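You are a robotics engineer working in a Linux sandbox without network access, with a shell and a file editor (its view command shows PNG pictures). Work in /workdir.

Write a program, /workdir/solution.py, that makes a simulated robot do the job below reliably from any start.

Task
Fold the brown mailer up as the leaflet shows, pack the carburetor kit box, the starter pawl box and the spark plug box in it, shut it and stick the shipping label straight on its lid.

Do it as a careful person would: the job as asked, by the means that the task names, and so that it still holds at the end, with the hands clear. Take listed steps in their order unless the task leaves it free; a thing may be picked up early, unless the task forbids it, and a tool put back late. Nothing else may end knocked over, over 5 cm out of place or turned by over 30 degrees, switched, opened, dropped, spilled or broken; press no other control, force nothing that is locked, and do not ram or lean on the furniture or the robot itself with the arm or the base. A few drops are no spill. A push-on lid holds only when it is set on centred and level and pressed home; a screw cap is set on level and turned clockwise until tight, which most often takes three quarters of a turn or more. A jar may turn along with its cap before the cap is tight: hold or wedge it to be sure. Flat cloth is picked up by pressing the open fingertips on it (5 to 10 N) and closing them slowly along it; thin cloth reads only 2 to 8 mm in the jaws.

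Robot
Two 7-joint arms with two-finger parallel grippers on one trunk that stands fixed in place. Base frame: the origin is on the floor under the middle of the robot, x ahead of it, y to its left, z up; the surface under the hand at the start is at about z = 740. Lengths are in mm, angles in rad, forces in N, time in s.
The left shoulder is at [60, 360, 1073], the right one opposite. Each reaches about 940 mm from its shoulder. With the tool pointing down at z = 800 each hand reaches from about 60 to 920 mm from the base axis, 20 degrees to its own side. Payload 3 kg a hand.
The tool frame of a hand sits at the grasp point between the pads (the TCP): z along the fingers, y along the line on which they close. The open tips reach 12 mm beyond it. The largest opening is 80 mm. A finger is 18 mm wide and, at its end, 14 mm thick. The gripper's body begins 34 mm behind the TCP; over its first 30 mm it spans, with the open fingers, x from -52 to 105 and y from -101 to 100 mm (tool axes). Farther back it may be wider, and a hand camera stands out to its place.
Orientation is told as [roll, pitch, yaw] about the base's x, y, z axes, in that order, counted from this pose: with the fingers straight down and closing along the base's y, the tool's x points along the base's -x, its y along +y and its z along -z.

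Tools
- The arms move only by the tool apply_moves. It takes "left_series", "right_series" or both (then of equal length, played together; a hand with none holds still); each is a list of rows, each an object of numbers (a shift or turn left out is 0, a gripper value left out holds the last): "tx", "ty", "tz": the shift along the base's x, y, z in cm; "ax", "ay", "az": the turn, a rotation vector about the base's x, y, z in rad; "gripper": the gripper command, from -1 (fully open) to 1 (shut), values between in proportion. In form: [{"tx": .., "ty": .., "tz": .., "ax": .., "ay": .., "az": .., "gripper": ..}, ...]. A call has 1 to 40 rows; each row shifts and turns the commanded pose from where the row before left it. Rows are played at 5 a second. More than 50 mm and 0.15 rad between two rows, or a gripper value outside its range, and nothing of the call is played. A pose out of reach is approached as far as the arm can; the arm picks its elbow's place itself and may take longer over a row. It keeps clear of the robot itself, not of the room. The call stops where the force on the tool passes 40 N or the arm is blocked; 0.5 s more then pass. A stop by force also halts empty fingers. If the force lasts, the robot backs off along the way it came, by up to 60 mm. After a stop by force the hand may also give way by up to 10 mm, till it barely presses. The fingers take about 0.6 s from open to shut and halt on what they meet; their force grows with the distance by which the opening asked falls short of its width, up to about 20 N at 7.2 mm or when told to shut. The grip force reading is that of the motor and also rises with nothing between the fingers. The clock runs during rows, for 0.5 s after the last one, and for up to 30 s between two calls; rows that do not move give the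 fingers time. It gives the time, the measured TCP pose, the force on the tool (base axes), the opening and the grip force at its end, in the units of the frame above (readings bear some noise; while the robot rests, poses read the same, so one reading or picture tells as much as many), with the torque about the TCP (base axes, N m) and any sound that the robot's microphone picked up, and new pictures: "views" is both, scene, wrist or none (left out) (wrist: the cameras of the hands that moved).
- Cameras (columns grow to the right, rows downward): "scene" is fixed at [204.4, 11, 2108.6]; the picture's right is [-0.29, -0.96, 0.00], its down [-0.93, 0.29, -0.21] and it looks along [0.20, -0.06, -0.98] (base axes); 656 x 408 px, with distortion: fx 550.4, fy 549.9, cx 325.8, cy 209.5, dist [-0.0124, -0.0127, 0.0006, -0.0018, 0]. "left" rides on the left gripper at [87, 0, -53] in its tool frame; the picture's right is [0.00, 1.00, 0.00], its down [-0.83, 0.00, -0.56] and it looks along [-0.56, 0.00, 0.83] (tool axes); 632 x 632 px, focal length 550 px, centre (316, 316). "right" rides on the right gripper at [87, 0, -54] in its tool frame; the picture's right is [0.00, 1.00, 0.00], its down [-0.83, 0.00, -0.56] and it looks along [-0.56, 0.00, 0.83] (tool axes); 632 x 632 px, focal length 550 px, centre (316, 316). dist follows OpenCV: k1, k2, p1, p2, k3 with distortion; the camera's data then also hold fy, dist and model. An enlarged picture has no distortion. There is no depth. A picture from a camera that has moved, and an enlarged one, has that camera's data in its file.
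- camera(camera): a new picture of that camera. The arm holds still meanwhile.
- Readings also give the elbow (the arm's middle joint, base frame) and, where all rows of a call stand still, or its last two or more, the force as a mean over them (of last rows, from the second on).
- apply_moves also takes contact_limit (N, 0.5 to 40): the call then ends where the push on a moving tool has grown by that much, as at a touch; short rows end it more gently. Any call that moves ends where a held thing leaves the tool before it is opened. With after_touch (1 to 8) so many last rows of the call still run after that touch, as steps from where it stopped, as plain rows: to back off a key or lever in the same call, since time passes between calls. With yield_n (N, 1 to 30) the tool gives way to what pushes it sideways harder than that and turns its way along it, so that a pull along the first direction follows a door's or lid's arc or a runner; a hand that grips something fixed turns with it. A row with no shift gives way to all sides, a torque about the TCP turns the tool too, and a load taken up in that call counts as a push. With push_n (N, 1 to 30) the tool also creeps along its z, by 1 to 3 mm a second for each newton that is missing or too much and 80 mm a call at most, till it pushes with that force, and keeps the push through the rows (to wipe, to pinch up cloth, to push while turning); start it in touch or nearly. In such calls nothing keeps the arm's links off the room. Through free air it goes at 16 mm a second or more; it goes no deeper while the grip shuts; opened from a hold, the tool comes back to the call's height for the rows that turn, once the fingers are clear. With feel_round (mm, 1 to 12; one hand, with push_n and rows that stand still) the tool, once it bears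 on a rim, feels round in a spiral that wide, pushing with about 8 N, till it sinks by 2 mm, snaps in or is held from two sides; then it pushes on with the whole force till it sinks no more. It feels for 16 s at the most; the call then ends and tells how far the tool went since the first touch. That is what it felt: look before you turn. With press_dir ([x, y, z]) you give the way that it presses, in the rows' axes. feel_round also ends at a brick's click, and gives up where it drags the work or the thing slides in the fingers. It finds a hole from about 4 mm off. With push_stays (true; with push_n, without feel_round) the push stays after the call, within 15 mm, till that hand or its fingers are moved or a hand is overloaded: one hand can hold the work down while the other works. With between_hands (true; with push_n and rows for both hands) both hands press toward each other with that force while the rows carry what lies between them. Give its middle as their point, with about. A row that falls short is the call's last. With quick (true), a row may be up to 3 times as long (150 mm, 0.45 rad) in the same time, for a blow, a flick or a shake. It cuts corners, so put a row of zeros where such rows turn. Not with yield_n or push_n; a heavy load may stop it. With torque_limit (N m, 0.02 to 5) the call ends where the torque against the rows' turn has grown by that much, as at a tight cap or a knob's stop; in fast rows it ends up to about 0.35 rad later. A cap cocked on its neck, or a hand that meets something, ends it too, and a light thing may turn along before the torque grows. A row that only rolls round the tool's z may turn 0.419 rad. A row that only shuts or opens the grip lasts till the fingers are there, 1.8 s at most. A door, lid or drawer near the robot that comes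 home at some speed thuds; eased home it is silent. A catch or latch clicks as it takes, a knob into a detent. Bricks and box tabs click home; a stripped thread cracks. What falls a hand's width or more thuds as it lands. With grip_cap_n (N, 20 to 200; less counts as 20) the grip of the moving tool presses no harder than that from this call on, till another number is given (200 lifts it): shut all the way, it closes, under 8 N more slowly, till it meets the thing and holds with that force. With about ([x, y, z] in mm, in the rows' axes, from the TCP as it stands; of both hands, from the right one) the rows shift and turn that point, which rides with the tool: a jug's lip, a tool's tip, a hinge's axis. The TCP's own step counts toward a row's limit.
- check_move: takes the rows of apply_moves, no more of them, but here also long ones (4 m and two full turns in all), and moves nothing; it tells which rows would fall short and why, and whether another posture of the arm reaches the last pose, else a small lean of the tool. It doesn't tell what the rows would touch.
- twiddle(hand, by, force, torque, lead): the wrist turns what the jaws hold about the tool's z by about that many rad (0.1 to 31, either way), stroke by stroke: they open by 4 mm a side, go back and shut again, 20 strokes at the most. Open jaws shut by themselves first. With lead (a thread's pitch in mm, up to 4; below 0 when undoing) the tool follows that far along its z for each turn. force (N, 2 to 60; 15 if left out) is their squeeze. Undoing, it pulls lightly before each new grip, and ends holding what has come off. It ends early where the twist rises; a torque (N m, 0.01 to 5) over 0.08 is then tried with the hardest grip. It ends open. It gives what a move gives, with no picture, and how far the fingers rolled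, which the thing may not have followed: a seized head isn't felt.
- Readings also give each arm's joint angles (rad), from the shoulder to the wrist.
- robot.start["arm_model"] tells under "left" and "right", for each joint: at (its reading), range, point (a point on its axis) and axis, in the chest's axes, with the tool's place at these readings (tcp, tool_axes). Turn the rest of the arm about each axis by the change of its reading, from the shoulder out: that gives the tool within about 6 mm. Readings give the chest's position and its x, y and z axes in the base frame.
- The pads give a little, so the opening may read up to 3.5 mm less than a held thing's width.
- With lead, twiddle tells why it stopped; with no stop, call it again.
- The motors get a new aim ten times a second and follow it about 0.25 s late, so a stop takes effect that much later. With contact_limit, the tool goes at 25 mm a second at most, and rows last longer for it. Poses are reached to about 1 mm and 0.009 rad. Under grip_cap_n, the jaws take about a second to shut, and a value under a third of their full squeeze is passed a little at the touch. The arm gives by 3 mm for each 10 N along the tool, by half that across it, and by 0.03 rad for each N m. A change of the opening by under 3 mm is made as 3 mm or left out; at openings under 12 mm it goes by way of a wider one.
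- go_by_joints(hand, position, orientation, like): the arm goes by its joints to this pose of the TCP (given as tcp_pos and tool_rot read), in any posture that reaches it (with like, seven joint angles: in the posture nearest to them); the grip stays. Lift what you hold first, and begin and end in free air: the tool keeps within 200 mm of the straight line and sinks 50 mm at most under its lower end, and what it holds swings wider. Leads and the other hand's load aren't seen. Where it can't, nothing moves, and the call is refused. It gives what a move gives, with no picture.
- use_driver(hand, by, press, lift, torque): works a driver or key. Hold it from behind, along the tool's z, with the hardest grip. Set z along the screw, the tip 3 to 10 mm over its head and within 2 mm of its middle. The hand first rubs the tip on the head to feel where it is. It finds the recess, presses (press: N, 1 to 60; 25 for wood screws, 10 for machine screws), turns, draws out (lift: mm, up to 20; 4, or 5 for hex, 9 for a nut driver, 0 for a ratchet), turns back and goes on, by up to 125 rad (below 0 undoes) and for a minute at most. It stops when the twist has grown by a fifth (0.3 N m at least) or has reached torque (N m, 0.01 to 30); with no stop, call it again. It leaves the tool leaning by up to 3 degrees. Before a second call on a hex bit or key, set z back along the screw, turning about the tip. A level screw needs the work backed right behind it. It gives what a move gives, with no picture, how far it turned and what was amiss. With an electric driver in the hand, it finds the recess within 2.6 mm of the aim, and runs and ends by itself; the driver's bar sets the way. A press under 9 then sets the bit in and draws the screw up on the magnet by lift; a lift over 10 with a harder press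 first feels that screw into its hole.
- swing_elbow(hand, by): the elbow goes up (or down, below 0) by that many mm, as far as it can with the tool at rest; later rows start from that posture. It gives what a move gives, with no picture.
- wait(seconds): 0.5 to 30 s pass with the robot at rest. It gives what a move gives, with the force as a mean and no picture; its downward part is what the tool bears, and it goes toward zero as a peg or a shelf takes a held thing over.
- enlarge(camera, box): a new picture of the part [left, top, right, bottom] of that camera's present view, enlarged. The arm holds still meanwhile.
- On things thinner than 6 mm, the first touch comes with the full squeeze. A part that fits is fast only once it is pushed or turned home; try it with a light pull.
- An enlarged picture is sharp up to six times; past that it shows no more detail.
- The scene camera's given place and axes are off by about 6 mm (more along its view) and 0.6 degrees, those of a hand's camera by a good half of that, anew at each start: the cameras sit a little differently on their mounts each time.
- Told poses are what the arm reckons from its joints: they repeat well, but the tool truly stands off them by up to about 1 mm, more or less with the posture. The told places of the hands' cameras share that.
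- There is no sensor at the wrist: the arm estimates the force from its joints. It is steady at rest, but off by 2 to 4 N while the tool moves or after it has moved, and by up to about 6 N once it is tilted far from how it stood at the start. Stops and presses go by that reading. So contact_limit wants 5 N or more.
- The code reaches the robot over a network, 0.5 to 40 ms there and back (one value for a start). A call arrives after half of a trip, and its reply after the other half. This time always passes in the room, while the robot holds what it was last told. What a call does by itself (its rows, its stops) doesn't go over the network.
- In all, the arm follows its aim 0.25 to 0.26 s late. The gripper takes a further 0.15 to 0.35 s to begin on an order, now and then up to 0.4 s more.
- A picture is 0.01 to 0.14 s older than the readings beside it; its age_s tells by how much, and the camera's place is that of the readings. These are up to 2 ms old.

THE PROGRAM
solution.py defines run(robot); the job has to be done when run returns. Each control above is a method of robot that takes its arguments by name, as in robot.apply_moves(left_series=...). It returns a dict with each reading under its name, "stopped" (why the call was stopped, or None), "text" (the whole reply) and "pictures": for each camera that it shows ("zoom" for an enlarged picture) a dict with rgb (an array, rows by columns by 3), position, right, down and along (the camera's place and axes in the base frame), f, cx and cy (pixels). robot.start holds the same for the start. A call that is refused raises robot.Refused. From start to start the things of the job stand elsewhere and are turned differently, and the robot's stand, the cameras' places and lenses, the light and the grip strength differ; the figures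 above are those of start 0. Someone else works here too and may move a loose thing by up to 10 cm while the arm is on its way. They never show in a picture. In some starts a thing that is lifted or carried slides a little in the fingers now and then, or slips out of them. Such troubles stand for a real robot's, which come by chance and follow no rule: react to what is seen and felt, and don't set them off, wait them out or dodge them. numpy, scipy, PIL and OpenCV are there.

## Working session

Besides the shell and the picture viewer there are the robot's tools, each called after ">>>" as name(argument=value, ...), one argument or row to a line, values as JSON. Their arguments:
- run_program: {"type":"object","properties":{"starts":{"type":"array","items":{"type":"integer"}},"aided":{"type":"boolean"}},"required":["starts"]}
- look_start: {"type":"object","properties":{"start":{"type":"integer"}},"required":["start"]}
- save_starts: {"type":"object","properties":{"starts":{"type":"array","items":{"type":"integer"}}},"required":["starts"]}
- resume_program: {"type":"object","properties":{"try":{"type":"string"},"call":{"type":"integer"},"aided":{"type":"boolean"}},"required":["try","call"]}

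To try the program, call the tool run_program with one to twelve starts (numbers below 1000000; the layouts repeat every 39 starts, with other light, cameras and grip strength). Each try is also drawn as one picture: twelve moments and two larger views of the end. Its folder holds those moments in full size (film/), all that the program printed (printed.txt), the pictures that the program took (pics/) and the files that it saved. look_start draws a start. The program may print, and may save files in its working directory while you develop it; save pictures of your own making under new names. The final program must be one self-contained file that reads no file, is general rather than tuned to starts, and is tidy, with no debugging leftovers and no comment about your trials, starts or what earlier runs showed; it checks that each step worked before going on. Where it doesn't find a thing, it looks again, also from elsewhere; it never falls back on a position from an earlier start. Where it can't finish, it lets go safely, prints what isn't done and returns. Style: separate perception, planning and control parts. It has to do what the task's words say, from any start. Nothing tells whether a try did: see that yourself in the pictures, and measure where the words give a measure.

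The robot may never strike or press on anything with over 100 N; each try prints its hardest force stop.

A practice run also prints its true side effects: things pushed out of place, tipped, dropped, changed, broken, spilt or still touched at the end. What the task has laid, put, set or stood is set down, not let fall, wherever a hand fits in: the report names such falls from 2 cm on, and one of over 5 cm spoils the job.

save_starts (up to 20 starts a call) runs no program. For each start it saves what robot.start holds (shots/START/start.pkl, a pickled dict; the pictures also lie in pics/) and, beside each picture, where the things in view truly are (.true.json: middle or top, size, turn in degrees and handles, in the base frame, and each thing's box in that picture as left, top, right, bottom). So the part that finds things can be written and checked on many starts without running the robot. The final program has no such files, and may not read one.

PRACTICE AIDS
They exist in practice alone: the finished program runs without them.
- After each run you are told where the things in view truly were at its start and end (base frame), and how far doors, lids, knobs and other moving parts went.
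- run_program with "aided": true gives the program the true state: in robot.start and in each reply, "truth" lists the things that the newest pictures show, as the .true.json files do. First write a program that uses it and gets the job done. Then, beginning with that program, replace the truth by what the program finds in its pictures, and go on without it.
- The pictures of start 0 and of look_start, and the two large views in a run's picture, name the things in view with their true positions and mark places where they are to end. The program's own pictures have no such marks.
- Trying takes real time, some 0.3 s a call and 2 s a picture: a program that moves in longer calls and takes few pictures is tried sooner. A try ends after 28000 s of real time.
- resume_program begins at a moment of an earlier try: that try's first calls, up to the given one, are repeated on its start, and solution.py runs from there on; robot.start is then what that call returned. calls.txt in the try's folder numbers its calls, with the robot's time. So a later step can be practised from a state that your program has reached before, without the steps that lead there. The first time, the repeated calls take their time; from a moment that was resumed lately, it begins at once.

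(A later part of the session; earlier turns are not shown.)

```bash
cd /workdir; sed -n 1,380p src/50_job.py
```

```text
# ======================================================================================
# The job
# ======================================================================================

ENDS = {-1: "front", 1: "back"}
LID_CREASES = ("back wall", "lid", "tuck flap")
ATTEMPTS = 6


class Step(NamedTuple):
    name: str
    action: object
    creases: tuple = ()


class Workplace:
    """What is known of the things on the table, and the motions that several steps share."""

    def __init__(self, robot):
        self.arms = Arms(robot)
        self.eyes = Eyes(self.arms)
        self.mailer = self.edge = self.label = self.places = None
        self.boxes = {}
        self.views = []                  # the newest pictures of the mailer
        self.load = None                 # the hand that holds a box, and that box's name
        self.nip = None                  # how the right hand holds the label
        self.label_print, self.label_laid = None, False

    def frame(self, hand):
        return self.mailer.frame.of(hand)

    def fold(self, crease):
        return self.mailer.folds[crease]

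    @property
    def feeder(self):
        return self.label.outline(FEEDER)

    @property
    def free_hands(self):
        return ("left",) if self.nip else HANDS

    # ---- looking

    def look(self, worked=None):
        """Find the mailer anew; `worked` gives the expected angles of creases that have moved."""
        expected = self.mailer.folded(worked or {})
        self.views = self.eyes.around(expected)
        mailer = track_mailer(self.views, expected, worked or {})
        if mailer is None:
            raise Failed("the mailer is not where it was expected")
        self.mailer = mailer

    def look_again(self, creases):
        """Find the mailer after a mishap, from more and more places."""
        self.views = [self.eyes.take("scene"), *self.eyes.around(self.mailer)]
        for hand, target in itertools.product(self.free_hands, (self.mailer[:2], (self.edge + 250, 0))):
            mailer = track_mailer(self.views, self.mailer, creases)
            if mailer:
                self.mailer = mailer
                return
            self.views += self.view_from(hand, target, 90, 330)
            self.arms.travel(hand, rest_pose(hand))
        raise Failed("the mailer is nowhere to be seen")

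    def confirm(self):
        """Make sure, just before touching it, that the mailer has not been moved."""
        seen = track_mailer(self.eyes.around(self.mailer), self.mailer, {})
        if seen and np.any(abs(wrap(vec(*seen[:3]) - self.mailer[:3])) > (6, 6, 3.5)):
            self.mailer = seen
            raise Failed("the mailer has been moved")

    def check(self, crease, least):
        if self.fold(crease) < least:
            raise Failed(f"the {crease} stays at {self.fold(crease):.0f} degrees")

    def view_from(self, hand, target, turn, height=260):
        self.arms.travel(hand, viewing_pose(hand, target, turn, height))
        return [self.eyes.take(hand), self.eyes.take("scene")]

    def search(self, finder, views, hand):
        """What `finder` finds in the views, or else in new ones from all over this hand's side."""
        found = finder(views)
        for x, y in itertools.product((480, 700), (430, 230)):
            if found is None:
                views = views + self.view_from(hand, (x, -SIDE[hand] * y), 90, 300)
                found = finder(views)
        if found is None:
            raise Failed("it is nowhere to be seen")
        return found

    # ---- getting about, and holding the mailer

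    def stand_by(self, *hands):
        for hand in hands:
            pose = standby_pose(hand, self.mailer, self.arms.aim[hand].width)
            if np.linalg.norm(pose.p - self.arms.aim[hand].p) > 15:
                self.arms.travel(hand, pose)

    def go_round(self, hand, pose):
        """Travel to a pose, round the lid once that may stand up."""
        path = round_the_lid(hand, self.mailer, self.arms.aim[hand], pose)
        self.arms.travel(hand, *path if self.fold("front wall") > 20 else [pose])

    def press(self, hand, pose, force, confirmed=False):
        """Hold the card down; `pose` has the fingertips at the table's height."""
        self.arms.travel(hand, pose + 125 * Z)
        if not confirmed:
            self.confirm()
        self.arms.go(hand, *[pose + height * Z for height in (90, 60, 40, 29, 22)])
        self.arms.hold_down(hand, force)

    def pinch(self, hand, across=0):
        """Take the front wall; returns the frame in which the hand holds it."""
        frame = self.frame(hand).moved(-across)
        self.arms.travel(hand, wall_pinch(frame, 40, height=120), swivel=40)
        self.confirm()
        self.arms.go(hand, wall_pinch(frame, 40, height=70), wall_pinch(frame, 36), step=15)
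        self.arms.go(hand, *[wall_pinch(frame, width) for width in (18, 18, 8, 8, 8, 0, 0, 0, 0)])
        if not 1.5 < self.arms.width(hand) < 4.5:
            raise Failed("the fingers missed the front wall")
        self.arms.forget_trail()
        return frame

    def unpinch(self, hand, frame):
        self.arms.go(hand, *[wall_pinch(frame, 30)] * 4, wall_pinch(frame, 30, height=130), step=25)
        self.arms.forget_trail()

    def is_at(self, place):
        return np.linalg.norm(vec(*place) - self.mailer[:2]) < 12 and abs(wrap(self.mailer.yaw + 90)) < 4

    def shift(self, hand, frame, place):
        """Slide the pinched mailer along the table; returns the frame in which the hand now holds it."""
        if self.is_at(place):
            return frame
        goal = Mailer(*place, -90, self.mailer.folds)
        frame = goal.frame.of(hand).moved(*self.frame(hand).local(frame.origin)[:2])
        self.arms.go(hand, wall_pinch(frame, 0), step=8, turn=2, carrying=True)
        self.arms.forget_trail()
        self.mailer = goal
        return frame

    def bring_to(self, place):
        """Slide the mailer, by its front wall, back to a place that it has strayed far from."""
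        if np.linalg.norm(vec(*place) - self.mailer[:2]) > 30 or abs(wrap(self.mailer.yaw + 90)) > 8:
            self.stand_by(*HANDS)
            held = self.pinch("right", FAR_PINCH if min(place[1], self.mailer.y) < 90 else 0)
            self.unpinch("right", self.shift("right", held, place))
            self.stand_by("right")
            self.look()

    def set_down(self, hand, box, pose_at):
        """Lower the held box till it touches, and let go; `pose_at` takes a height and an opening."""
        self.arms.go(hand, pose_at(0, box.size[1] - 8), step=5, contact_limit=8, carrying=True)
        above = self.arms.aim[hand].p[2] - pose_at(0, 0).p[2]
        if above > box.size[2] + 12:
            raise Failed("the box is held up on its way down")
        opened = self.arms.aim[hand].grip(box.size[1] + 12)
        self.load = None
        self.arms.go(hand, *[opened] * 4, pose_at(125, opened.width), step=25)

    def set_on_table(self, hand, name, box):
        self.go_round(hand, box_grasp(hand, box, 60, -8))
        self.set_down(hand, box, lambda above, width: box_grasp(hand, box, above, width - box.size[1]))
        self.boxes[name] = box

    # ---- mishaps

    def put_back(self):
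        """Set a box that is still in the hand down where it was taken."""
        hand, name = self.load
        self.load = None
        if abs(self.arms.width(hand) - self.boxes[name].size[1]) < 5.5:
            self.arms.lift(hand, max(TABLE + 125 - self.arms.aim[hand].p[2], 15))
            self.set_on_table(hand, name, self.boxes[name])

    def relieve(self, hand):
        self.arms.resume_from_measured(hand)
        if self.arms.force(hand)[2] > 9:
            self.arms.go(hand, self.arms.aim[hand] + 12 * Z)

    def let_go(self, hand):
        self.arms.grip(hand, min(self.arms.width(hand) + 24, 80))
        if self.arms.aim[hand].p[2] < TABLE + 130:
            self.arms.go(hand, self.arms.aim[hand].drawn_back(70), step=15)

    def withdraw(self, hand):
        if self.arms.width(hand) < 15:
            raise Failed(f"the {hand} hand does not open")
        self.arms.lift(hand, max(TABLE + 190 - self.arms.aim[hand].p[2], 15))
        if self.mailer:
            self.go_round(hand, standby_pose(hand, self.mailer, self.arms.aim[hand].width))
        else:
            self.arms.unfold(hand, rest_pose(hand))

    def back_off(self, blocked):
        """Get the hands clear of the work, as far as each part of that can be done; the label stays held."""
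        outer_first = sorted(self.free_hands, key=lambda hand: self.arms.aim[hand].p[1] * SIDE[hand])
        actions = [self.put_back] if self.load else [self.arms.retrace] if blocked else []
        actions += [functools.partial(action, hand) for hand in outer_first for action in (self.relieve, self.let_go)]
        for action in actions + [functools.partial(self.withdraw, hand) for hand in outer_first]:
            try:
                action()
            except Failed as failure:
                print(f"Backing off: {failure}")


class Job(Workplace):
    """The steps of the job. Each checks its result, and can be begun again after `back_off`."""

    def steps(self):
        do = functools.partial
        return [Step("find the things", self.survey),
                Step("slide the blank to the table's edge", self.place_blank),
                Step("fold the front wall up", self.fold_front_wall, ("front wall",)),
                Step("raise the lid", self.raise_lid, LID_CREASES),
                Step("fold the back wall up", self.fold_back_wall, LID_CREASES),
                *[Step(f"fold the {hand} {ENDS[end]} ear in", do(self.fold_ear, hand, end),
                       (f"{hand} {ENDS[end]} ear",)) for hand in ("right", "left") for end in (1, -1)],
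                *[Step(f"roll the {hand} side in", do(self.roll_side, hand),
                       ("back wall", *(f"{hand} {part}" for part in STRIP))) for hand in HANDS],
                *[Step(f"pack the {name}", do(self.pack, name)) for name in BOX_SIZES],
                *[Step(f"fold the {hand} lid wing in", do(self.fold_wing, hand), ("lid", f"{hand} lid wing"))
                  for hand in HANDS],
                Step("fold the tuck flap", self.fold_flap, LID_CREASES[1:]),
                Step("shut the lid", self.shut_lid, (*LID_CREASES[1:], "left lid wing", "right lid wing")),
                Step("lay the label on the lid", self.lay_label),
                Step("press the label on", self.press_label)]

    # ---- finding the things, and sliding the blank

    def survey(self):
        for hand in HANDS:
            self.arms.unfold(hand, rest_pose(hand))
        views = [self.eyes.take(camera) for camera in ("scene", *HANDS)]
        blank = self.search(find_blank, views, "left")
        views.append(self.eyes.close_up(blank.corners))
        for hand in HANDS:
            for turn in (0, 180):
                views += self.view_from(hand, place_of(blank)[:2], turn)
            self.arms.travel(hand, rest_pose(hand))
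        blank = self.eyes.calibrate(views, blank)
        if blank is None:
            raise Failed("the pictures of the blank do not agree")
        self.edge = find_table_edge(views)
        self.label = self.search(find_label, views, "right")
        for name in BOX_SIZES:
            self.boxes[name] = self.search(lambda views: find_box(views, name, self.edge), views, "left")
        self.mailer = blank

    def place_blank(self):
        self.places = plan_work_places(self.edge, self.feeder, self.mailer.y)
        for _ in range(12):
            path = plan_slide(place_of(self.mailer), self.places, self.edge, self.feeder, self.boxes.values())
            hindering = np.flatnonzero(boxes_in_the_way(path, self.places, self.boxes.values()))
            if len(hindering):
                self.park_box(list(self.boxes)[hindering[0]], path)
            elif np.all(abs(path[-1] - path[0]) < (6, 15, 3)):
                return
            else:
                self.stroke(path)
        raise Failed("the blank does not follow the hands")

    def stroke(self, path):
        """Slide the blank under both hands, along as much of the path as they can follow."""
        count, grasp = plan_stroke(path, self.edge, self.feeder)
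        if count < 2:
            raise Failed("the hands find no place on the blank")
        hovering = pressing_poses(path[0], grasp, 150)
        for hand in sorted(HANDS, key=lambda hand: -np.linalg.norm(hovering[hand].p - self.arms.aim[OTHER[hand]].p)):
            self.arms.travel(hand, hovering[hand])
        self.look()
        if np.linalg.norm(wrap(place_of(self.mailer) - path[0])) > 8:
            return
        pressing = [pressing_poses(place, grasp, 0.5) for place in path[:count]]
        self.arms.move({hand: [pressing[0][hand] + height * Z for height in (110, 70, 40, 22, 12, 6, 3, 0, 0)]
                        for hand in HANDS})
        with contextlib.suppress(Blocked):                # where the card catches, the stroke ends early
            self.arms.move({hand: [poses[hand] for poses in (*pressing[1:], pressing[-1])] for hand in HANDS}, step=7)
        gaps = [sum(np.linalg.norm(poses[hand].p - self.arms.aim[hand].p) for hand in HANDS) for poses in pressing]
        self.arms.move({hand: [self.arms.aim[hand] + height * Z for height in (12, 160)] for hand in HANDS})
        self.arms.forget_trail()
        self.mailer = blank_at(path[np.argmin(gaps)])
        self.look()

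    # ---- the small boxes

    def other_boxes(self, name):
        return [box for other, box in self.boxes.items() if other != name]

    def find_box_again(self, name):
        """The box as seen from close above it, and the hand that stands there."""
        for _ in range(4):
            hand = "left" if self.boxes[name].y > self.mailer.y - 100 else "right"
            lookout = box_lookout(hand, self.boxes[name], self.edge)
            far = np.linalg.norm(self.arms.aim[hand].p[:2] - lookout.p[:2]) > 110
            (self.go_round if far else self.arms.travel)(hand, lookout)
            views = [self.eyes.take(hand), self.eyes.take("scene")]
            self.boxes = {other: find_box(views, other, self.edge) or box for other, box in self.boxes.items()}
            box = self.boxes[name] = self.search(lambda views: find_box(views, name, self.edge), views, hand)
            if np.linalg.norm(box_lookout(hand, box, self.edge).p - self.arms.aim[hand].p) < 25:
                return box, hand
        raise Failed(f"the {name} does not keep still")

    def draw_box(self, hand, name):
        """Draw a box, under the fingertips, to where the hand gets round it."""
        shift = plan_drawing(hand, self.boxes[name], self.other_boxes(name), self.mailer, self.edge)
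        on_top = drawing_pose(hand, self.boxes[name], shift)
        self.arms.travel(hand, on_top + 115 * Z)
        self.arms.go(hand, *[on_top + height * Z for height in (80, 45, 22, 10, 4, 0, -2.5)])
        self.arms.go(hand, *[on_top + (shift - 2.5 * Z)] * 2, step=8)
        self.arms.lift(hand, 115)
        self.boxes[name] = self.boxes[name].shifted(shift)

    def pick_box(self, name):
        """Lift a box; returns the hand that holds it."""
        for _ in range(5):
            box, hand = self.find_box_again(name)
            if max(overreach(hand, box, self.edge), crowding(hand, box, self.other_boxes(name), self.mailer)) > 0:
                self.draw_box(hand, name)
                continue
            self.arms.go(hand, *[box_grasp(hand, box, above, GRIP_PLAY) for above in (80, 28)], step=25)
            if not self.arms.go(hand, box_grasp(hand, box, 0, GRIP_PLAY), step=5, contact_limit=8):
                self.arms.grip(hand, box.size[1] - 8)
                if abs(self.arms.width(hand) - box.size[1]) < 5:
                    self.load = hand, name
                    self.arms.go(hand, box_grasp(hand, box, 105, -8), step=22, carrying=True)
                    return hand
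                self.arms.grip(hand, box.size[1] + GRIP_PLAY)
            self.arms.lift(hand, 100)
        raise Failed(f"the fingers do not get hold of the {name}")

    def park_box(self, name, path):
        spot = plan_parking(self.boxes[name], self.other_boxes(name), path, self.places, self.edge)
        if spot is None:
            raise Failed(f"there is no room for the {name}")
        for hand in HANDS:
            self.arms.travel(hand, rest_pose(hand))
        self.set_on_table(self.pick_box(name), name, self.boxes[name]._replace(x=spot.x, y=spot.y))

    def pack(self, name):
        if not box_in_mailer(self.views, name, self.mailer):
            self.bring_to(self.places.packing)
            hand = self.pick_box(name)
            box, pose_at = self.boxes[name], functools.partial(packing_pose, self.mailer.frame, name)
            self.go_round(hand, pose_at(95, box.size[1] - 8))
            self.confirm()
            self.set_down(hand, box, pose_at)
            self.look()
            if not box_in_mailer(self.views, name, self.mailer):
                raise Failed(f"the {name} is not in the mailer")
        del self.boxes[name]

    # ---- the front and back walls

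    def fold_front_wall(self):
        if abs(self.mailer.x - self.edge - 100) > 9 or abs(wrap(self.mailer.yaw + 90)) > 5:
            self.place_blank()
        aside = np.clip(self.mailer.y - np.interp(self.mailer.x, (360, 440), (25, -80)), -40, 32)
        frame = self.frame("right").moved(aside)
        outside = behind(frame, -1, WALL_CREASE + WALL + 12, 0, 28)
        self.stand_by("left")
        self.arms.travel("right", outside + 110 * Z, ready_for=on_wall(frame, -1, 70))
        self.press("left", self.frame("left").pose(-aside, 21, 0, 180, (14, 26)), 27)
        self.arms.go("right", *[outside + height * Z for height in (75, 45, 28, 20)])
        if self.arms.go("right", outside + -12 * Z, step=5, contact_limit=7):
            self.edge -= 16
            raise Failed("the blank does not overhang the table")
        self.arms.go("right", *[under_front_wall(frame, angle) for angle in (0, 8, 18, 30, 42, 52)],
                     *[on_wall(frame, -1, angle) for angle in range(70, 151, 10)], step=8)
        self.arms.wait(6)
        self.arms.go("right", *[on_wall(frame, -1, angle) for angle in (125, 100, 70)], step=15)
        self.arms.lift("right", 90)
        self.arms.lift("left", 130)
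        self.arms.travel("left", scoop(self.frame("left"), 125, 150))
        self.look({"front wall": 84})
        self.check("front wall", 72)
```

```bash
cd /workdir; sed -n 381,725p src/50_job.py; cat src/90_dev.py
```

```text
    def hold_base(self):
        self.press("right", self.frame("right").pose(-20, -30, 0, 0, (0, -14)), 25, confirmed=True)

    def raise_lid(self):
        """Tip the blank to get a finger under the tuck flap, and swing that up."""
        if self.fold("back wall") > 30:
            return
        self.arms.travel("left", scoop(self.frame("left"), 125, 150))
        held = self.shift("right", self.pinch("right", FAR_PINCH), self.places.back)
        self.look()
        frame, tipped = self.frame("left"), functools.partial(tipping_blank, self.frame("right"), wall_pinch(held, 0))
        self.arms.move({"right": [tipped(angle) for angle in (4, 8, 12, 15, 15, 15)],
                        "left": [scoop(frame, *place) for place in
                                 ((120, 130), (115, 110), (108, 90), (100, 70), (90, 14), (60, 12))]},
                       step=10, turn=4, carrying=True)
        self.arms.move({"right": [tipped(angle) for angle in (10, 5, 2, 0)],
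                        "left": [scoop(frame, 62, 14), *[scoop_swing(frame, angle) for angle in (12, 16, 21)]]},
                       step=7, turn=2.5, carrying=True)
        self.unpinch("right", held)
        self.hold_base()
        self.arms.go("left", *[scoop_swing(frame, angle) for angle in range(25, 91, 5)], step=10)
        self.arms.wait(4)
        self.arms.go("left", *[behind_flap(frame.moved(32), angle) for angle in (86, 75, 65, 55, 46, 37)], step=15)
        self.look({"back wall": 44})
        self.check("back wall", 30)

    def fold_back_wall(self):
        if self.fold("back wall") > 60:
            return
        frame = self.frame("left").moved(32)
        way = way_behind_lid(frame, self.fold("back wall"))
        if self.arms.force("right")[2] < 9:
            self.hold_base()
        if np.linalg.norm(way[0].p - self.arms.aim["left"].p) > 70:
            del way[0]
            self.go_round("left", way[0] + 50 * Z)
        self.arms.go("left", *way, step=15)
        self.arms.go("left", *[on_wall(frame, 1, angle) for angle in (80, 90, 100, 110, 120, 130, 140, 145, 150)],
                     step=5)
        self.arms.wait(10)
        self.arms.go("left", *[on_wall(frame, 1, angle) for angle in (130, 110, 90, 70)],
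                     behind(frame, 1, 162, 45, 30), leanest("left", lambda lean: behind(frame, 1, 222, 160, lean), 20),
                     step=12)
        self.arms.go("left", self.arms.aim["left"] + frame.way(230, -20, 20))
        self.arms.lift("right", 140)
        self.stand_by("right", "left")
        self.look({"back wall": 75, "lid": -22})
        self.check("back wall", 60)

    # ---- the ears and the sides

    def fold_ear(self, hand, end):
        self.bring_to(self.places.sides)
        other, ear = OTHER[hand], f"{hand} {ENDS[end]} ear"
        frame, wall, first = self.frame(hand), self.fold(f"{ENDS[end]} wall"), self.fold(ear) - 8
        start = on_ear(frame, end, wall, first, 7)
        self.arms.travel(hand, start.drawn_back(130), swivel=55 if end > 0 else 30)
        if end > 0:
            self.press(other, strip_holder(self.frame(other), 0), 12)
        else:
            held = self.pinch(other)
            self.arms.go(other, wall_pinch(held, 0) + -3.5 * Z)
        self.arms.go(hand, *[start.drawn_back(distance) for distance in (95, 60, 36, 20, 9, 0)])
        self.arms.go(hand, *[on_ear(frame, end, wall, angle) for angle in range(0, 151, 15) if angle > first], step=8)
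        self.arms.wait(6)
        self.arms.go(hand, *[on_ear(frame, end, wall, angle) for angle in (130, 110, 90, 70)],
                     on_ear(frame, end, wall, 70, 6), step=12)
        self.arms.go(hand, self.arms.aim[hand].drawn_back(65), step=25)
        self.stand_by(hand)
        if end > 0:
            self.arms.lift(other, 130)
        else:
            self.unpinch(other, held)
        self.look({ear: 88, "back wall": min(self.fold("back wall"), 68)})
        self.check(ear, 72)

    def raise_side(self, hand, held):
        """The other hand tips the mailer, so that a finger gets under the side strip."""
        frame, other = self.frame(hand), OTHER[hand]
        self.arms.move({other: [wall_pinch(held, 0, roll) for roll in (4, 8, 12, 12, 12, 12)],
                        hand: [under_strip(frame, *place) for place in
                               ((250, 110), (250, 100), (250, 90), (250, 80), (242, 65), (224, 65))]},
                       step=10, turn=4, carrying=True)
        self.arms.move({other: [wall_pinch(held, 0, roll) for roll in (8, 4, 0)],
                        hand: [under_strip(frame, u, 65) for u in (223, 220, 216)]}, turn=2, carrying=True)
        self.arms.go(hand, *[on_side(frame, *key) for key in SIDE_RAISING], step=8)

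    def square_back_wall(self, hand):
        """Press on a back ear's top edge, which draws the back wall upright; returns the way to let it go."""
        frame, wall = self.frame(hand), self.fold("back wall")
        self.arms.travel(hand, on_ear_top(frame, wall, 70) + frame.way(0, -25), on_ear_top(frame, wall, 35))
        self.arms.go(hand, on_ear_top(frame, wall, 8), step=9)
        self.arms.bear(hand, 14, push_stays=True)
        offset = self.arms.aim[hand].p - on_ear_top(frame, wall).p
        self.arms.bear(hand, 14, *[on_ear_top(frame, angle) + offset for angle in (*np.linspace(wall, 90, 8)[1:], 90)],
                       push_stays=True)
        return [on_ear_top(frame, angle, above) + offset for angle, above in ((85, 3), (80, 8), (80, 90))]

    def lock_side(self, hand):
        """Squeeze the doubled wall, and press it down with the palm till its tabs snap in."""
        frame = self.frame(hand)
        for height in (33, 29, 37):
            self.arms.go(hand, *[squeezing(frame, height, width) for width in (31, 31, 26, 22, 18, 14, 14, 14, 14)],
                         step=7, turn=5)
            self.arms.go(hand, frame.pose(98, 0, 28.5, width=14), *[round_side(frame, 28.5, 0)] * 5, turn=5)
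            if 7 < self.arms.width(hand) < 11.5:
                break
            self.arms.grip(hand, 24)
        else:
            raise Failed("the inner wall does not come down")
        self.arms.go(hand, *[round_side(frame, height, 7) for height in (25, 22, 20, 19, 19, 19, 17.5, 17.5)])
        self.arms.go(hand, *[round_side(frame, 17.5, 12)] * 5)
        self.arms.go(hand, *[self.arms.aim[hand].grip(30)] * 4, frame.pose(96, 0, 130, width=30),
                     frame.pose(170, -10, 150, width=30), step=25)

    def is_locked(self, hand):
        outer, top, inner = (self.fold(f"{hand} {part}") for part in STRIP)
        return outer > 82 and top + inner > 160

    def roll_side(self, hand):
        other, (outer, top, inner) = OTHER[hand], [f"{hand} {part}" for part in STRIP]
        if self.is_locked(hand):
            return
        first, clicks = not self.is_locked(other), self.arms.clicks
        self.bring_to(self.places.sides)
        self.arms.travel(hand, under_strip(self.frame(hand), 255, 135))
        held = self.pinch(other)
        self.look()
        self.raise_side(hand, held)
        if first:
            self.arms.go(hand, *[on_side(self.frame(hand), *key) for key in SIDE_CREASING], step=10)
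            self.unpinch(other, held)
            letting_go = self.square_back_wall(other)
            self.look({"back wall": 91, outer: 39, top: 2, inner: 2})
        self.arms.go(hand, *[on_side(self.frame(hand), *key) for key in (SIDE_RAISING[-1], *SIDE_OVER_EARS)],
                     step=7, turn=5)
        if first:
            self.arms.go(other, *letting_go, step=20)
        self.arms.go(hand, *[on_side(self.frame(hand), *key) for key in SIDE_DOWN], step=5, turn=5)
        self.lock_side(hand)
        if not first:
            self.unpinch(other, held)
        self.stand_by(hand, other)
        self.look({"back wall": 85, outer: 90, top: 90, inner: 90})
        if self.arms.clicks > clicks and self.fold(outer) > 82:
            self.mailer = self.mailer.folded({top: 87, inner: 92})
        if not self.is_locked(hand):
            raise Failed("the inner wall has not locked")

    # ---- the lid

    def pinch_flap(self, hand, outward):
        frame = self.frame(hand)
        pinch = functools.partial(flap_pinch, frame, outward, Lid.of(self.mailer), self.fold("tuck flap"))
        self.arms.travel(hand, pinch(100, 50) + frame.way(90, -30), pinch(85, 50), swivel=40)
        self.confirm()
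        self.arms.go(hand, pinch(30, 50), step=15)
        self.arms.go(hand, *[pinch(30, width) for width in (20, 20, 0, 0, 0, 0, 0)])
        if not 1.5 < self.arms.width(hand) < 4.5:
            raise Failed("the fingers missed the tuck flap")

    def release_flap(self, hand):
        opened = self.arms.aim[hand].grip(40)
        self.arms.go(hand, *[opened] * 4, opened.drawn_back(60), step=20)
        self.arms.go(hand, opened.drawn_back(70) + self.frame(hand).way(130, -20))

    def fold_wing(self, hand):
        self.stand_by(*HANDS)
        self.bring_to(self.places.packing)
        wing, frame, lid = f"{hand} lid wing", self.frame(hand), Lid.of(self.mailer)
        first = self.fold(wing) - 18
        self.pinch_flap(OTHER[hand], 15)
        self.arms.travel(hand, on_wing(frame, lid, first, 90) + frame.way(40, -20), on_wing(frame, lid, first, 60),
                         swivel=62)
        self.arms.go(hand, on_wing(frame, lid, first), step=15)
        self.arms.go(hand, *[on_wing(frame, lid, angle) for angle in range(0, 151, 15) if angle > first], step=9)
        self.arms.wait(5)
        self.arms.go(hand, *[on_wing(frame, lid, angle) for angle in (130, 110, 90, 75)],
                     on_wing(frame, lid, 75, 70), step=14)
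        self.arms.go(hand, self.arms.aim[hand] + frame.way(110, -60))
        self.stand_by(hand)
        self.release_flap(OTHER[hand])
        self.stand_by(OTHER[hand])
        self.look({wing: 88, "lid": self.fold("lid")})
        self.check(wing, 80)

    def hold_rim(self, hand):
        frame = self.frame(hand)
        self.arms.travel(hand, rim_holder(frame, 120) + frame.way(20, -10), swivel=40)
        self.confirm()
        self.arms.go(hand, rim_holder(frame, 80), step=9)
        self.arms.hold_down(hand, 18, 8)

    def fold_flap(self):
        hand, holder = lid_hands(self.mailer)
        frame, lid, first = self.frame(hand), Lid.of(self.mailer), self.fold("tuck flap")
        self.hold_rim(holder)
        self.pinch_flap(hand, -10)
        pinch = functools.partial(flap_pinch, frame, -10, radius=30, width=0)
        self.arms.go(hand, *[pinch(lid.at(np.interp(flap - first, (0, 50), (lid.slope, 47))), flap)
                             for flap in range(10, 111, 10) if flap > first])
        self.arms.wait(4)
        self.arms.go(hand, *[pinch(lid.at(slope), flap) for slope, flap in ((49, 100), (52, 85), (56, 68))])
        opened = self.arms.aim[hand].grip(36)
        self.arms.go(hand, *[opened] * 4, opened.drawn_back(55), step=20)
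        self.look({"lid": 56 - lid.wall, "tuck flap": 65})
        self.check("tuck flap", 45)

    def tuck_in(self, hand):
        """Swing the lid down with its flap held folded, till the flap is behind the front wall."""
        frame, lid = self.frame(hand), Lid(90, Lid.of(self.mailer).slope)
        flap = np.clip(self.fold("tuck flap"), 52, 70)
        self.arms.travel(hand, peg(frame, lid.at(max(lid.slope, 85)), flap, 25, 60), peg(frame, lid, flap, 25, 45),
                         peg(frame, lid, flap, 25, 20), swivel=40)
        slopes = np.linspace(lid.slope, np.clip(135, lid.slope, lid.slope + 18), 4)
        self.arms.go(hand, *[peg(frame, lid.at(slope), angle, loose) for slope, angle, loose in
                             zip(slopes, (flap, 85, 100, 114), (25, 16, 8, 2))], step=8)
        self.arms.go(hand, *[peg(frame, lid.at(slope), 116) for slope in (100, 110, 120, 130, 140, 150, 155, 160)
                             if slope > slopes[-1]], step=9)
        pegged = self.arms.aim[hand]
        _, v, z = frame.local(pegged.p + pegged.axes @ vec(0, -SIDE[hand] * pegged.width / 2, TIP))
        self.arms.go(hand, on_lid(frame, v - 3, z - 3, 24), on_lid(frame, -28, 80, 10), step=4)

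    def shut_lid(self):
        hand, holder = lid_hands(self.mailer)
        if self.arms.force(holder)[2] < 9:
            self.hold_rim(holder)
        frame = self.frame(hand)
        if Lid.of(self.mailer).slope < 156:
            self.tuck_in(hand)
        else:
            self.arms.travel(hand, on_lid(frame, -32, 150))
        self.arms.go(hand, on_lid(frame, -32, 72), step=4)
        self.arms.go(hand, on_lid(frame, -32, 65), step=2)
        self.arms.go(hand, on_lid(frame, -32, 140), step=20)
        self.arms.lift(holder, 80)
        self.stand_by(*HANDS)
        self.look({"back wall": 90, "lid": 90, "tuck flap": 90})
        if Lid.of(self.mailer).slope < 170:
            raise Failed("the lid stays open")

    # ---- the label

    def take_label(self):
        """Nip the label by the end that overhangs the feeder."""
        self.arms.travel("right", viewing_pose("right", self.label.origin[:2], 90, 230))
        view, expected = self.eyes.take("right"), self.label
        frame = self.label = self.search(find_label, [view, self.eyes.take("scene")], "right")
        if np.linalg.norm(frame.origin - expected.origin) > 25:
            raise Failed("the label feeder has been moved")
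        self.label_print = print_map(view, frame.origin, frame.axes)
        nip = plan_nip(self.arms.kinematics["right"], frame)
        v, z = -50 + 14 * sin(nip.lean), -14 * cos(nip.lean) - 3
        width = (4 - z) / sin(nip.lean)
        self.arms.travel("right", nip.pose(frame, -45, 110, width), ready_for=nip.pose(frame, -40, -13))
        offset = find_print(self.eyes.take("right"), self.label_print, frame.origin, frame.axes)
        if offset is None or abs(offset).max() > 5:
            raise Failed("the label feeder has been moved")
        self.arms.go("right", nip.pose(frame, v - 22, z + 30, width), nip.pose(frame, v - 22, z, width), step=20)
        self.arms.go("right", nip.pose(frame, v, z, width), step=6)
        self.arms.go("right", nip.pose(frame, v, z + 9, width), nip.pose(frame, v, z + 14, width / 2),
                     *[nip.pose(frame, v + 2, z + 18)] * 4, step=5)
        self.arms.go("right", *[nip.pose(frame, *place) for place in ((-30, 30), (-15, 70), (-5, 130))], step=12)
        if find_print(self.eyes.take("right"), self.label_print, frame.origin, frame.axes) is not None:
            raise Failed("the label stays on the feeder")
        self.nip = nip

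    def show_label(self):
        """Hold the label over the lid, and see how it sits in the fingers."""
        place = label_place(self.mailer)
        self.stand_by("left")
        self.arms.travel("right", self.nip.pose(place, *LABEL_SHOWN), ready_for=self.nip.pose(place, *LABEL_LAID))
        self.look()
        self.arms.travel("left", dabbing(place, 95, 175, 15), ready_for=dabbing(place, 36, 0))
        middle, axes = self.nip.label_at(place, *LABEL_SHOWN)
        offset = find_print(self.eyes.take("left"), self.label_print, middle, axes, LABEL_SAG)
        self.nip = None if offset is None else self.nip.slid(*offset)
        if self.nip is None:
            raise Failed("the label is not in the fingers")
        self.confirm()

    def lay_label(self):
        """Lay the far end first. The glue holds on to the lower finger, so the left hand pins the label down."""
        if self.label_laid:
            return
        if self.nip is None:
            self.take_label()
        self.show_label()
        place, nipped = label_place(self.mailer), self.nip.pose
        self.arms.go("right", nipped(place, -7, 90), step=15)
        self.nip, self.label_laid = None, True
        self.arms.go("right", *[nipped(place, *spot) for spot in ((-7, 75), (-17, 50), LABEL_LAID)], step=8)
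        self.arms.go("left", dabbing(place, 65, 70), dabbing(place, 36, 22), dabbing(place, 36, 9), step=20)
        self.arms.hold_down("left", 12, 8)
        self.arms.go("right", *[nipped(place, *spot, 16) for spot in (*[LABEL_LAID] * 4, (-67, 16), (-97, 40))], step=7)
        self.arms.lift("right", 110)
        self.stand_by("right")

    def label_offset(self):
        """How far the label on the lid is from its place (across, along, turn)."""
        place = label_place(self.mailer)
        offset = find_print(self.views[0], self.label_print, place.origin, place.axes, reach=40)
        if offset is None:
            raise Failed("the label is not on the lid")
        return offset

    def press_label(self):
        """Dab the label down from the end that sticks already."""
        place = label_place(self.mailer)
        if self.arms.aim["left"].p[2] > place.origin[2] + 40:
            self.arms.travel("left", dabbing(place, 36, 90))
        for v in (24, 8, -8, -24, -36, -47):
            self.arms.go("left", self.arms.aim["left"] + 12 * Z, dabbing(place, v, 8), step=15)
            self.arms.bear("left", 8)
        self.arms.lift("left", 100)
        self.stand_by("left")
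        self.look()
        across, along, turn = self.label_offset()
        if abs(turn) > 6 or abs(along) > 11 or abs(across) > 28:
            raise Failed("the label is askew or off the lid's edge")


def carry_out(job, steps):
    """Do the steps in turn, each with a few attempts; returns those that are not done."""
    for index, step in enumerate(steps):
        for attempt in range(ATTEMPTS):
            try:
                if attempt and job.mailer:
                    job.look_again(step.creases)
                step.action()
                break
            except Failed as failure:
                print(f"Trying to {step.name}: {failure}")
                if attempt == ATTEMPTS - 1:
                    job.nip = None
                job.back_off(isinstance(failure, Blocked))
        else:
            return steps[index:]
    return []


def run(robot):
    job = Job(robot)
    undone = carry_out(job, job.steps())
    print("Not done: " + "; ".join(step.name for step in undone) if undone else "The job is done.")


# ---- development shim
import pickle, base64, zlib, traceback, sys, time
np.set_printoptions(precision=1, suppress=True, linewidth=220)
def short(n): return n.replace('left ','L').replace('right ','R').replace(' wall','').replace('wall ','').replace('front ear','fe').replace('back ear','be').replace('lid wing','wg').replace(' flap','')
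class Tap:
    def __init__(s, robot, n=0, T=None):
        s.r = robot; s.n = n; s.Refused = robot.Refused; s.start = dict(robot.start); s.T = T or {}; s.trace = []; s.log = open('log.txt', 'w'); s.note('start', robot.start)
    def say(s, *a): print(f'#{s.n} {s.clock:.0f}s', *a, file=s.log, flush=True)
    def note(s, name, r, kw={}):
        s.clock = r.get('clock', getattr(s, '__dict__').get('clock', 0)); f = sys._getframe(2); L = []
        while f:
            if isinstance(f.f_locals.get('self'), Workplace): L.append(f'{f.f_code.co_name}:{f.f_lineno}')
            f = f.f_back
        now = {t['name'].replace('brown mailer ', ''): {**t, 'n': s.n} for t in r.get('truth') or []}; s.T.update(now)
        notes = [l[:120] for l in r.get('text', '').split('\n') if l.startswith('heard') or 'out of reach' in l] + ([f"STOP {r['stopped'][:150]}"] if r.get('stopped') else [])
        s.trace.append(dict(n=s.n, call=name, at=L, truth=now, notes=notes, hands=[h for h in HANDS if h + '_series' in kw or kw.get('hand') == h], **{k: v for k, v in r.items() if k.startswith(('left', 'right', 'clock'))}))
        if notes: s.say(L[:1], *notes)
        return r
    def __getattr__(s, name):
        def f(**kw):
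            s.n += 1
            try: return s.note(name, getattr(s.r, name)(**kw), kw)
            except s.Refused as e: s.say('REFUSED', name, kw.get('hand'), np.array(kw.get('position', 0)), str(e)[:160]); raise
        return f
def true_mailer(T, old=None):
    m = T['brown mailer']; folds = dict(old.folds) if old else dict.fromkeys(CREASES, 0.)
    folds.update({k: T[k]['now'] for k in CREASES if k in T})
    M = Mailer(*m['centre'][:2], m['yaw'], folds); new = [k for k in CREASES if k in T and T[k].get('n') == m.get('n')]
    def res(v):
        pl = Mailer(*v, folds).placements(); r = [v[0] - M.x, v[1] - M.y, v[2] - M.yaw]
        for k in new:
            R, t = pl[k]; a = np.array(T[k]['axis']); d = R[:, :2] @ PANELS[k].pivot + t - T[k]['pivot']; w = R[:, :2] @ PANELS[k].axis
            if PANELS[k].parent == 'base' or max(abs(f) for f in folds.values()) < 2:
                r += list(np.cross(a, w)[2:] * 100)
                mid = np.array(PANELS[k].pivot, float)
                if k.startswith(('left','right')): mid[1] = {'ont ear': -94, 'ack ear': 94, 'id wing': 184}.get(k[-7:], 0)
                r += [np.cross(R[:, :2] @ mid + t - T[k]['pivot'], w)[2]]
        return r
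    return Mailer(*least_squares(res, M[:3]).x, folds)

def describe(m): return f'{m.x:.1f} {m.y:.1f} {m.yaw:.1f} ' + ' '.join(f'{short(k)}={v:.0f}' for k, v in m.folds.items() if abs(v) > 1.5)
class DevEyes(Eyes):
    def _view(s, camera, picture):
        v = super()._view(camera, picture)
        v.raw = (camera, {**picture, 'rgb': cv2.imencode('.jpg', picture['rgb'][..., ::-1], [1, 97, cv2.IMWRITE_JPEG_SAMPLING_FACTOR, cv2.IMWRITE_JPEG_SAMPLING_FACTOR_444])[1]}, v.mount, robot_spheres(s.arms))
        s.shots.append((s.arms.robot.n, v.raw)); return v
real_track = track_mailer; real_print = find_print
def run(robot):
    global track_mailer
    now = robot.start if 'left_tcp_pos' in robot.start else robot.wait(seconds=0.5)
    state = min(STATES, key=lambda st: np.linalg.norm(vec(*st['tcp']) - now['left_tcp_pos']) + np.linalg.norm(vec(*st['tcp2']) - now['right_tcp_pos']) + abs(st['clock'] - now['clock']) / 10 * (st['clock'] > 0)) if now['clock'] > 1 else None
    tap = Tap(robot, *((state['n'] + (now is not robot.start), state['T']) if state else ()))
    if state: tap.start.update({**now, **state['start']})
    job = Job(tap); job.eyes = eyes = DevEyes(job.arms); eyes.shots = []; looks = []; states = []
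    if state:
        job.mailer = Mailer(*state['mailer']); job.edge = state['edge']; job.label = Frame(*state['label'], height=FEEDER_TOP); job.places = state['places'] and WorkPlaces(*state['places'])
        job.boxes = {k: Box(*b) for k, b in state['boxes'].items()}; eyes.errors, eyes.tones = state['errors'], state['tones']
        job.arms.aim = {h: Pose(*p) for h, p in state['aim'].items()}; eyes.take('scene')
    def track(views, expected, worked, *more):
        T = {k: t for k, t in tap.T.items() if t['n'] >= tap.n - len(views) + 1}
        true = true_mailer({'brown mailer': tap.T['brown mailer'], **T}, expected) if T else None
        seen = None if TRUTH == 2 else real_track(views, expected, worked, *more)
        looks.append(dict(n=tap.n, step=step, by=sys._getframe(1).f_code.co_name, views=[v.raw for v in views], expected=tuple(expected), worked=worked, true=true and tuple(true), listed=list(T), errors=dict(eyes.errors), tones=dict(eyes.tones)))
        if sys._getframe(1).f_code.co_name != 'confirm' or TRUTH < 2: tap.say('true' if true else 'seen', describe(true or seen) if true or seen else None, *(['| miss', vec(*seen[:3]) - true[:3], {short(k): round(seen.folds[k] - true.folds[k]) for k in CREASES if k in T and abs(seen.folds[k] - true.folds[k]) > 3}] if seen and true else ['| LOST'] if TRUTH < 2 and not seen else []))
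        return true if TRUTH and true else seen
    track_mailer = track
    global find_print
    def fp(*a, **k):
        r = real_print(*a, **k); t = tap.T.get('shipping label'); tap.say('print', sys._getframe(1).f_code.co_name, np.round(LASTP, 2).tolist(), 'true', t and (vec(*t['centre']) - a[2]) @ a[3], t and round(wrap(t['yaw'] - bearing(*a[3][:2, 0])), 1)); return r
    find_print = fp
    def wrapped(i, name, f):
        def g():
            nonlocal step
            step = i; tap.say(f'--- {i} {name}'); m = job
            if i: states.append(dict(step=i, n=tap.n, clock=tap.clock, tcp=m.arms.readings['left_tcp_pos'], tcp2=m.arms.readings['right_tcp_pos'], T=dict(tap.T), start={k: tap.start[k] for k in ('arm_model', 'chest position')}, mailer=tuple(m.mailer), edge=m.edge, label=(m.label.origin, m.label.yaw), places=m.places and tuple(m.places), boxes={k: tuple(b) for k, b in m.boxes.items()}, errors=eyes.errors, tones=eyes.tones, aim={h: tuple(p) for h, p in m.arms.aim.items()}))
            try: f()
            except Failed as e: tap.say('FAILED', e); raise
        return g
    step = 0; steps = [st._replace(action=wrapped(i, st.name, st.action)) for i, st in enumerate(job.steps())][state['step'] if state else 0:UNTIL]
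    try: print('undone', [st.name for st in carry_out(job, steps)][:1], f'{tap.clock:.0f}s')
    except Exception: print(traceback.format_exc()[-600:])
    pickle.dump(dict(trace=tap.trace, looks=looks, shots=eyes.shots, errors=eyes.errors, tones=eyes.tones, edge=job.edge), open('dump.pkl', 'wb')); pickle.dump(states, open('states.pkl', 'wb'))
```

```bash
cd /workdir; ls runs/077_start48 runs/077_start48/film runs/077_start48/pics | head -60; cat runs/077_start48/log.txt | head -40; cat runs/077_start48/printed.txt | head -40; cat tools/tr.py
```

```text
runs/077_start48:
calls.txt
dump.pkl
film
film.png
log.txt
pics
printed.txt
solution.py
states.pkl

runs/077_start48/film:
00_0s.png
01_6s.png
02_6s.png
03_11s.png
04_17s.png
05_22s.png
06_22s.png
07_28s.png
08_35s.png
09_40s.png
10_40s.png
11_44s.png

runs/077_start48/pics:
000_left.json
000_left.png
000_right.json
000_right.png
000_scene.json
000_scene.png
#0 0s --- 0 find the things
#1 4s ['survey:1884'] STOP stopped (left hand): the arm was blocked; the commanded pose is now the measured one
#1 4s FAILED stopped (left hand): the arm was blocked; the commanded pose is now the measured one
#5 10s ['withdraw:1844'] STOP stopped (left hand): the arm was blocked (forearm on something outside); the commanded pose is now the measured one
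#7 15s --- 0 find the things
#8 17s ['survey:1884'] STOP stopped (left hand): the arm was blocked (forearm on something outside); the commanded pose is now the measured one
#8 17s FAILED stopped (left hand): the arm was blocked (forearm on something outside); the commanded pose is now the measured one
#14 25s ['withdraw:1844'] STOP stopped (left hand): the arm was blocked (forearm on something outside); the commanded pose is now the measured one
#14 25s --- 0 find the things
#15 27s ['survey:1884'] STOP stopped (left hand): the arm was blocked (forearm on something outside); the commanded pose is now the measured one
#15 27s FAILED stopped (left hand): the arm was blocked (forearm on something outside); the commanded pose is now the measured one
#21 35s ['withdraw:1844'] STOP stopped (left hand): the arm was blocked (forearm on something outside); the commanded pose is now the measured one
#21 35s --- 0 find the things
#22 37s ['survey:1884'] STOP stopped (left hand): the arm was blocked (forearm on something outside); the commanded pose is now the measured one
#22 37s FAILED stopped (left hand): the arm was blocked (forearm on something outside); the commanded pose is now the measured one
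#28 44s ['withdraw:1844'] STOP stopped (left hand): the arm was blocked (forearm on something outside); the commanded pose is now the measured one
Trying to find the things: stopped (left hand): the arm was blocked; the commanded pose is now the measured one
Backing off: stopped (left hand): the arm was blocked (forearm on something outside); the commanded pose is now the measured one
Trying to find the things: stopped (left hand): the arm was blocked (forearm on something outside); the commanded pose is now the measured one
Backing off: stopped (left hand): the arm was blocked (forearm on something outside); the commanded pose is now the measured one
Trying to find the things: stopped (left hand): the arm was blocked (forearm on something outside); the commanded pose is now the measured one
Backing off: stopped (left hand): the arm was blocked (forearm on something outside); the commanded pose is now the measured one
Trying to find the things: stopped (left hand): the arm was blocked (forearm on something outside); the commanded pose is now the measured one
Backing off: stopped (left hand): the arm was blocked (forearm on something outside); the commanded pose is now the measured one
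undone ['find the things'] 44s
import sys,pickle,numpy as np
np.set_printoptions(precision=1,suppress=True,linewidth=250)
r,a,b=sys.argv[1],int(sys.argv[2]),int(sys.argv[3]);D=pickle.load(open(f'/workdir/runs/{r}/dump.pkl','rb'))
def short(n): return n.replace('left ','L').replace('right ','R').replace(' wall','').replace('wall ','').replace('front ear','fe').replace('back ear','be').replace('lid wing','wg').replace(' flap','')
for t in D['trace']:
    if a<=t['n']<=b:
        s=f"#{t['n']} {t.get('clock',0):.0f} {t['call'][:8]} {(t['at'] or [''])[0]}"
        for h in (t['hands'] if len(sys.argv)<5 else ('left','right')):
            if h+'_tcp_pos' in t:s+=f" |{h[0]} {np.array(t[h+'_tcp_pos'])} F{np.array(t[h+'_wrist_force']).round(0)} w{t[h+'_grip_width']}"
        T=t['truth']
        if T:s+=' '+' '.join(f"{short(k)}={v['now']:.0f}" for k,v in T.items() if abs(v.get('now',0))>2)
        print(s,*t['notes'])
```

```bash
cd /workdir; cat src/25_things.py src/28_eyes.py; cat shots/9/*scene.true.json | head -c 3000
```

```text
def box_pixels(view, name):
    """Where the picture has the colour of the named box."""
    red, green, blue = np.moveaxis(view.tone, -1, 0)
    match = {"carburetor kit box": (red - green < -0.2) & (green - blue < -0.28) & (blue > -1.5),
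             "starter pawl box": (red - green > 0.4) & (red - 2 * green + blue > 0.3) & (red > -1.5),
             "spark plug box": (green - blue > 0.55) & (2 * green - red - blue > 0.42) & (red > -1.2)}[name]
    return cv2.morphologyEx(match.astype(np.uint8), cv2.MORPH_CLOSE, np.ones((3, 3)))


def fit_box(view, contour, name, floor):
    """The box whose outline best fits a contour, on whichever face it lies, and the misfit in mm."""
    compass = np.array([(cos(angle), sin(angle)) for angle in range(0, 360, 12)]).T
    extents = (contour @ compass).max(0) + 0.5
    (x, y), sides, yaw = cv2.minAreaRect(view.ground(contour, floor + 12)[:, :2].astype(np.float32))
    scale = view.focal[0] / view.depth(vec(x, y, floor))
    length, width, height = BOX_SIZES[name]
    fits = []
    for size, unlikely in (((length, width, height), 0), ((length, height, width), 0.7),
                           ((width, height, length), 0.7)):
        fit = least_squares(
            lambda place: ((view.project(Box(*place, size, floor).corners) @ compass).max(0) - extents) / scale,
            (x, y, yaw + 90 * (sides[1] > sides[0])), loss="soft_l1", max_nfev=12)
        fits.append((Box(*fit.x, size, floor), abs(fit.fun).mean() + unlikely))
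    return min(fits, key=lambda fit: fit[1])


def find_box(views, name, edge, floor=TABLE, tolerance=1.5):
    """The named box from the view that shows it best; None if no view shows it well."""
    sightings = []
    for view in views:
        for contour in cv2.findContours(box_pixels(view, name), cv2.RETR_EXTERNAL, cv2.CHAIN_APPROX_SIMPLE)[0]:
            contour = cv2.convexHull(contour)[:, 0].astype(float)
            on_table = view.ground(contour, floor + 12)[:, :2].astype(np.float32)
            x, y = on_table.mean(0)
            if 700 < cv2.contourArea(on_table) < 9000 and edge < x < edge + 620 and abs(y) < 600:
                box, misfit = fit_box(view, contour, name, floor)
                pixel = view.depth(box.corners[0]) / view.focal[0]
                hidden = view.sample(view.clear, view.project(box.corners)[None]).min() < 0.9
                if misfit < tolerance + pixel and not (hidden and box.size != BOX_SIZES[name]):
                    sightings.append((misfit + pixel / 2 + 2 * hidden, box))
    return min(sightings, key=lambda sighting: sighting[0])[1] if sightings else None


def box_in_mailer(views, name, mailer):
    """Whether a view shows the box's colour within the mailer's walls."""
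    for view in views:
        rows, columns = np.nonzero(box_pixels(view, name) * view.clear)
        u, v, _ = mailer.frame.local(view.ground(np.c_[columns, rows], TABLE + 20)).T
        pixel = view.depth(mailer.frame.origin) / view.focal[0]
        if np.sum((abs(u) < 90) & (abs(v) < 58)) * pixel ** 2 > 400:
            return True
    return False


def refine_label(views, images, frame):
    """The label near a guess, in images where it is lighter than what is around it; or None."""
    for cell, span, yaws in ((2.0, 15, np.arange(-15, 16, 3)), (0.7, 4, np.arange(-2.5, 2.6, 0.5))):
        xs, ys = (np.arange(middle - span - 72, middle + span + 72, cell) for middle in frame.origin[:2])
        rim = [(LABEL + np.sign(LABEL) * grow * (2 * cell + 1.5), weight) for grow, weight in ((1, -1), (0, 1), (-1, 0))]
        x, y, yaw, score = best_match(merged_map(views, images, xs, ys, FEEDER_TOP), rim, xs, ys, frame.yaw + yaws)
        frame = Frame((x, y), yaw, height=FEEDER_TOP)
    return frame if score > 0.2 else None


def find_label(views):
    """The label on its dark feeder; its frame's v points from the free end to the feeder."""
    xs, ys = np.arange(280, 1000, 4.0), np.arange(-680, 100, 4.0)
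    images = [np.clip(view.tone[..., 1] / 0.4, -1.5, 1.5) for view in views]
    evidence = merged_map(views, images, xs, ys, FEEDER_TOP)
    x, y, yaw, score = best_match(evidence, [(FEEDER, -1), (LABEL, 1)], xs, ys, range(-180, 180, 8))
    return refine_label(views, images, Frame((x, y), yaw)) if score > 0.55 else None


PRINT_CELL = 0.5


def print_map(view, middle, axes, margin=0, sag=0):
    """The fine detail of a picture, drawn on a label whose far end hangs down by `sag`."""
    u, v = np.meshgrid(*(np.arange(-half - margin, half + margin, PRINT_CELL) for half in (35, 47)))
    pixels = view.project(middle + np.stack([u, v, -sag * (np.maximum(v + 17, 0) / 67) ** 1.5], -1) @ axes.T)
    tone = view.sample(view.tone[..., 1], pixels)
    detail = cv2.GaussianBlur(tone, (0, 0), 2) - cv2.GaussianBlur(tone, (0, 0), 6)
    return np.clip(detail, -0.12, 0.12) * (view.sample(view.clear, pixels) > 0.99)


def find_print(view, known, middle, axes, sag=0, reach=25):
    """How far the label with a known print is from a place (across, along, turn); None if it is not there."""
    matches = []
    for angle in range(-24, 25):
        turn = rotation(Z, angle)
        scores = cv2.matchTemplate(print_map(view, middle, axes @ turn, reach, sag), known, cv2.TM_CCORR)
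        _, score, _, spot = cv2.minMaxLoc(scores)
        matches.append((score / np.sum(known ** 2), *turn[:2, :2] @ (vec(*spot) * PRINT_CELL - reach), angle))
    score, *offset = max(matches)
    global LASTP;LASTP=vec(score,*offset)
    return vec(*offset) if score > 0.3 else None


class Eyes:
    """Takes pictures, and knows each camera's colour cast and mounting error."""

    def __init__(self, arms):
        self.arms = arms
        self.errors = {camera: np.zeros(6) for camera in CAMERA_SPREAD}
        self.tones = {}
        self.overview = None

    def _view(self, camera, picture):
        mount = np.eye(3) if camera == "scene" else self.arms.pose(camera).axes
        view = View(camera, picture, mount, robot_spheres(self.arms))
        if camera not in self.tones:
            self.tones[camera] = table_tone(view).astype(np.float32)
        view.tone -= self.tones[camera]
        view.correct(self.errors[camera])
        return view

    def take(self, camera):
        view = self._view(camera, self.arms.call("camera", camera=camera)["pictures"][camera])
        if camera == "scene":
            self.overview = view
        return view

    def close_up(self, points, margin=50):
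        """The part of the scene camera's view around some points, enlarged."""
        pixels = self.overview.project(np.concatenate([points + margin * way for way in (X, -X, Y, -Y)]))
        size = np.array(self.overview.clear.shape[::-1])
        low = np.clip(pixels.min(0), 0, size - 40)
        box = [int(edge) for edge in (*low, *np.clip(pixels.max(0), low + 40, size))]
        return self._view("scene", self.arms.call("enlarge", camera="scene", box=box)["pictures"]["zoom"])

    def around(self, mailer):
        return [self.close_up(mailer.corners), self.take("left"), self.take("right")]

    def calibrate(self, views, blank):
        """Fit the cameras' errors to views of the flat blank; returns the blank, or None."""
        errors = dict(self.errors)
        fit = fit_outline(views, blank, {}, errors, (25, 12, 6, 3, 3))
        if fit.share < 0.6:
            return None
        self.errors = errors
        return fit.mailercat: 'shots/9/*scene.true.json': No such file or directory
```

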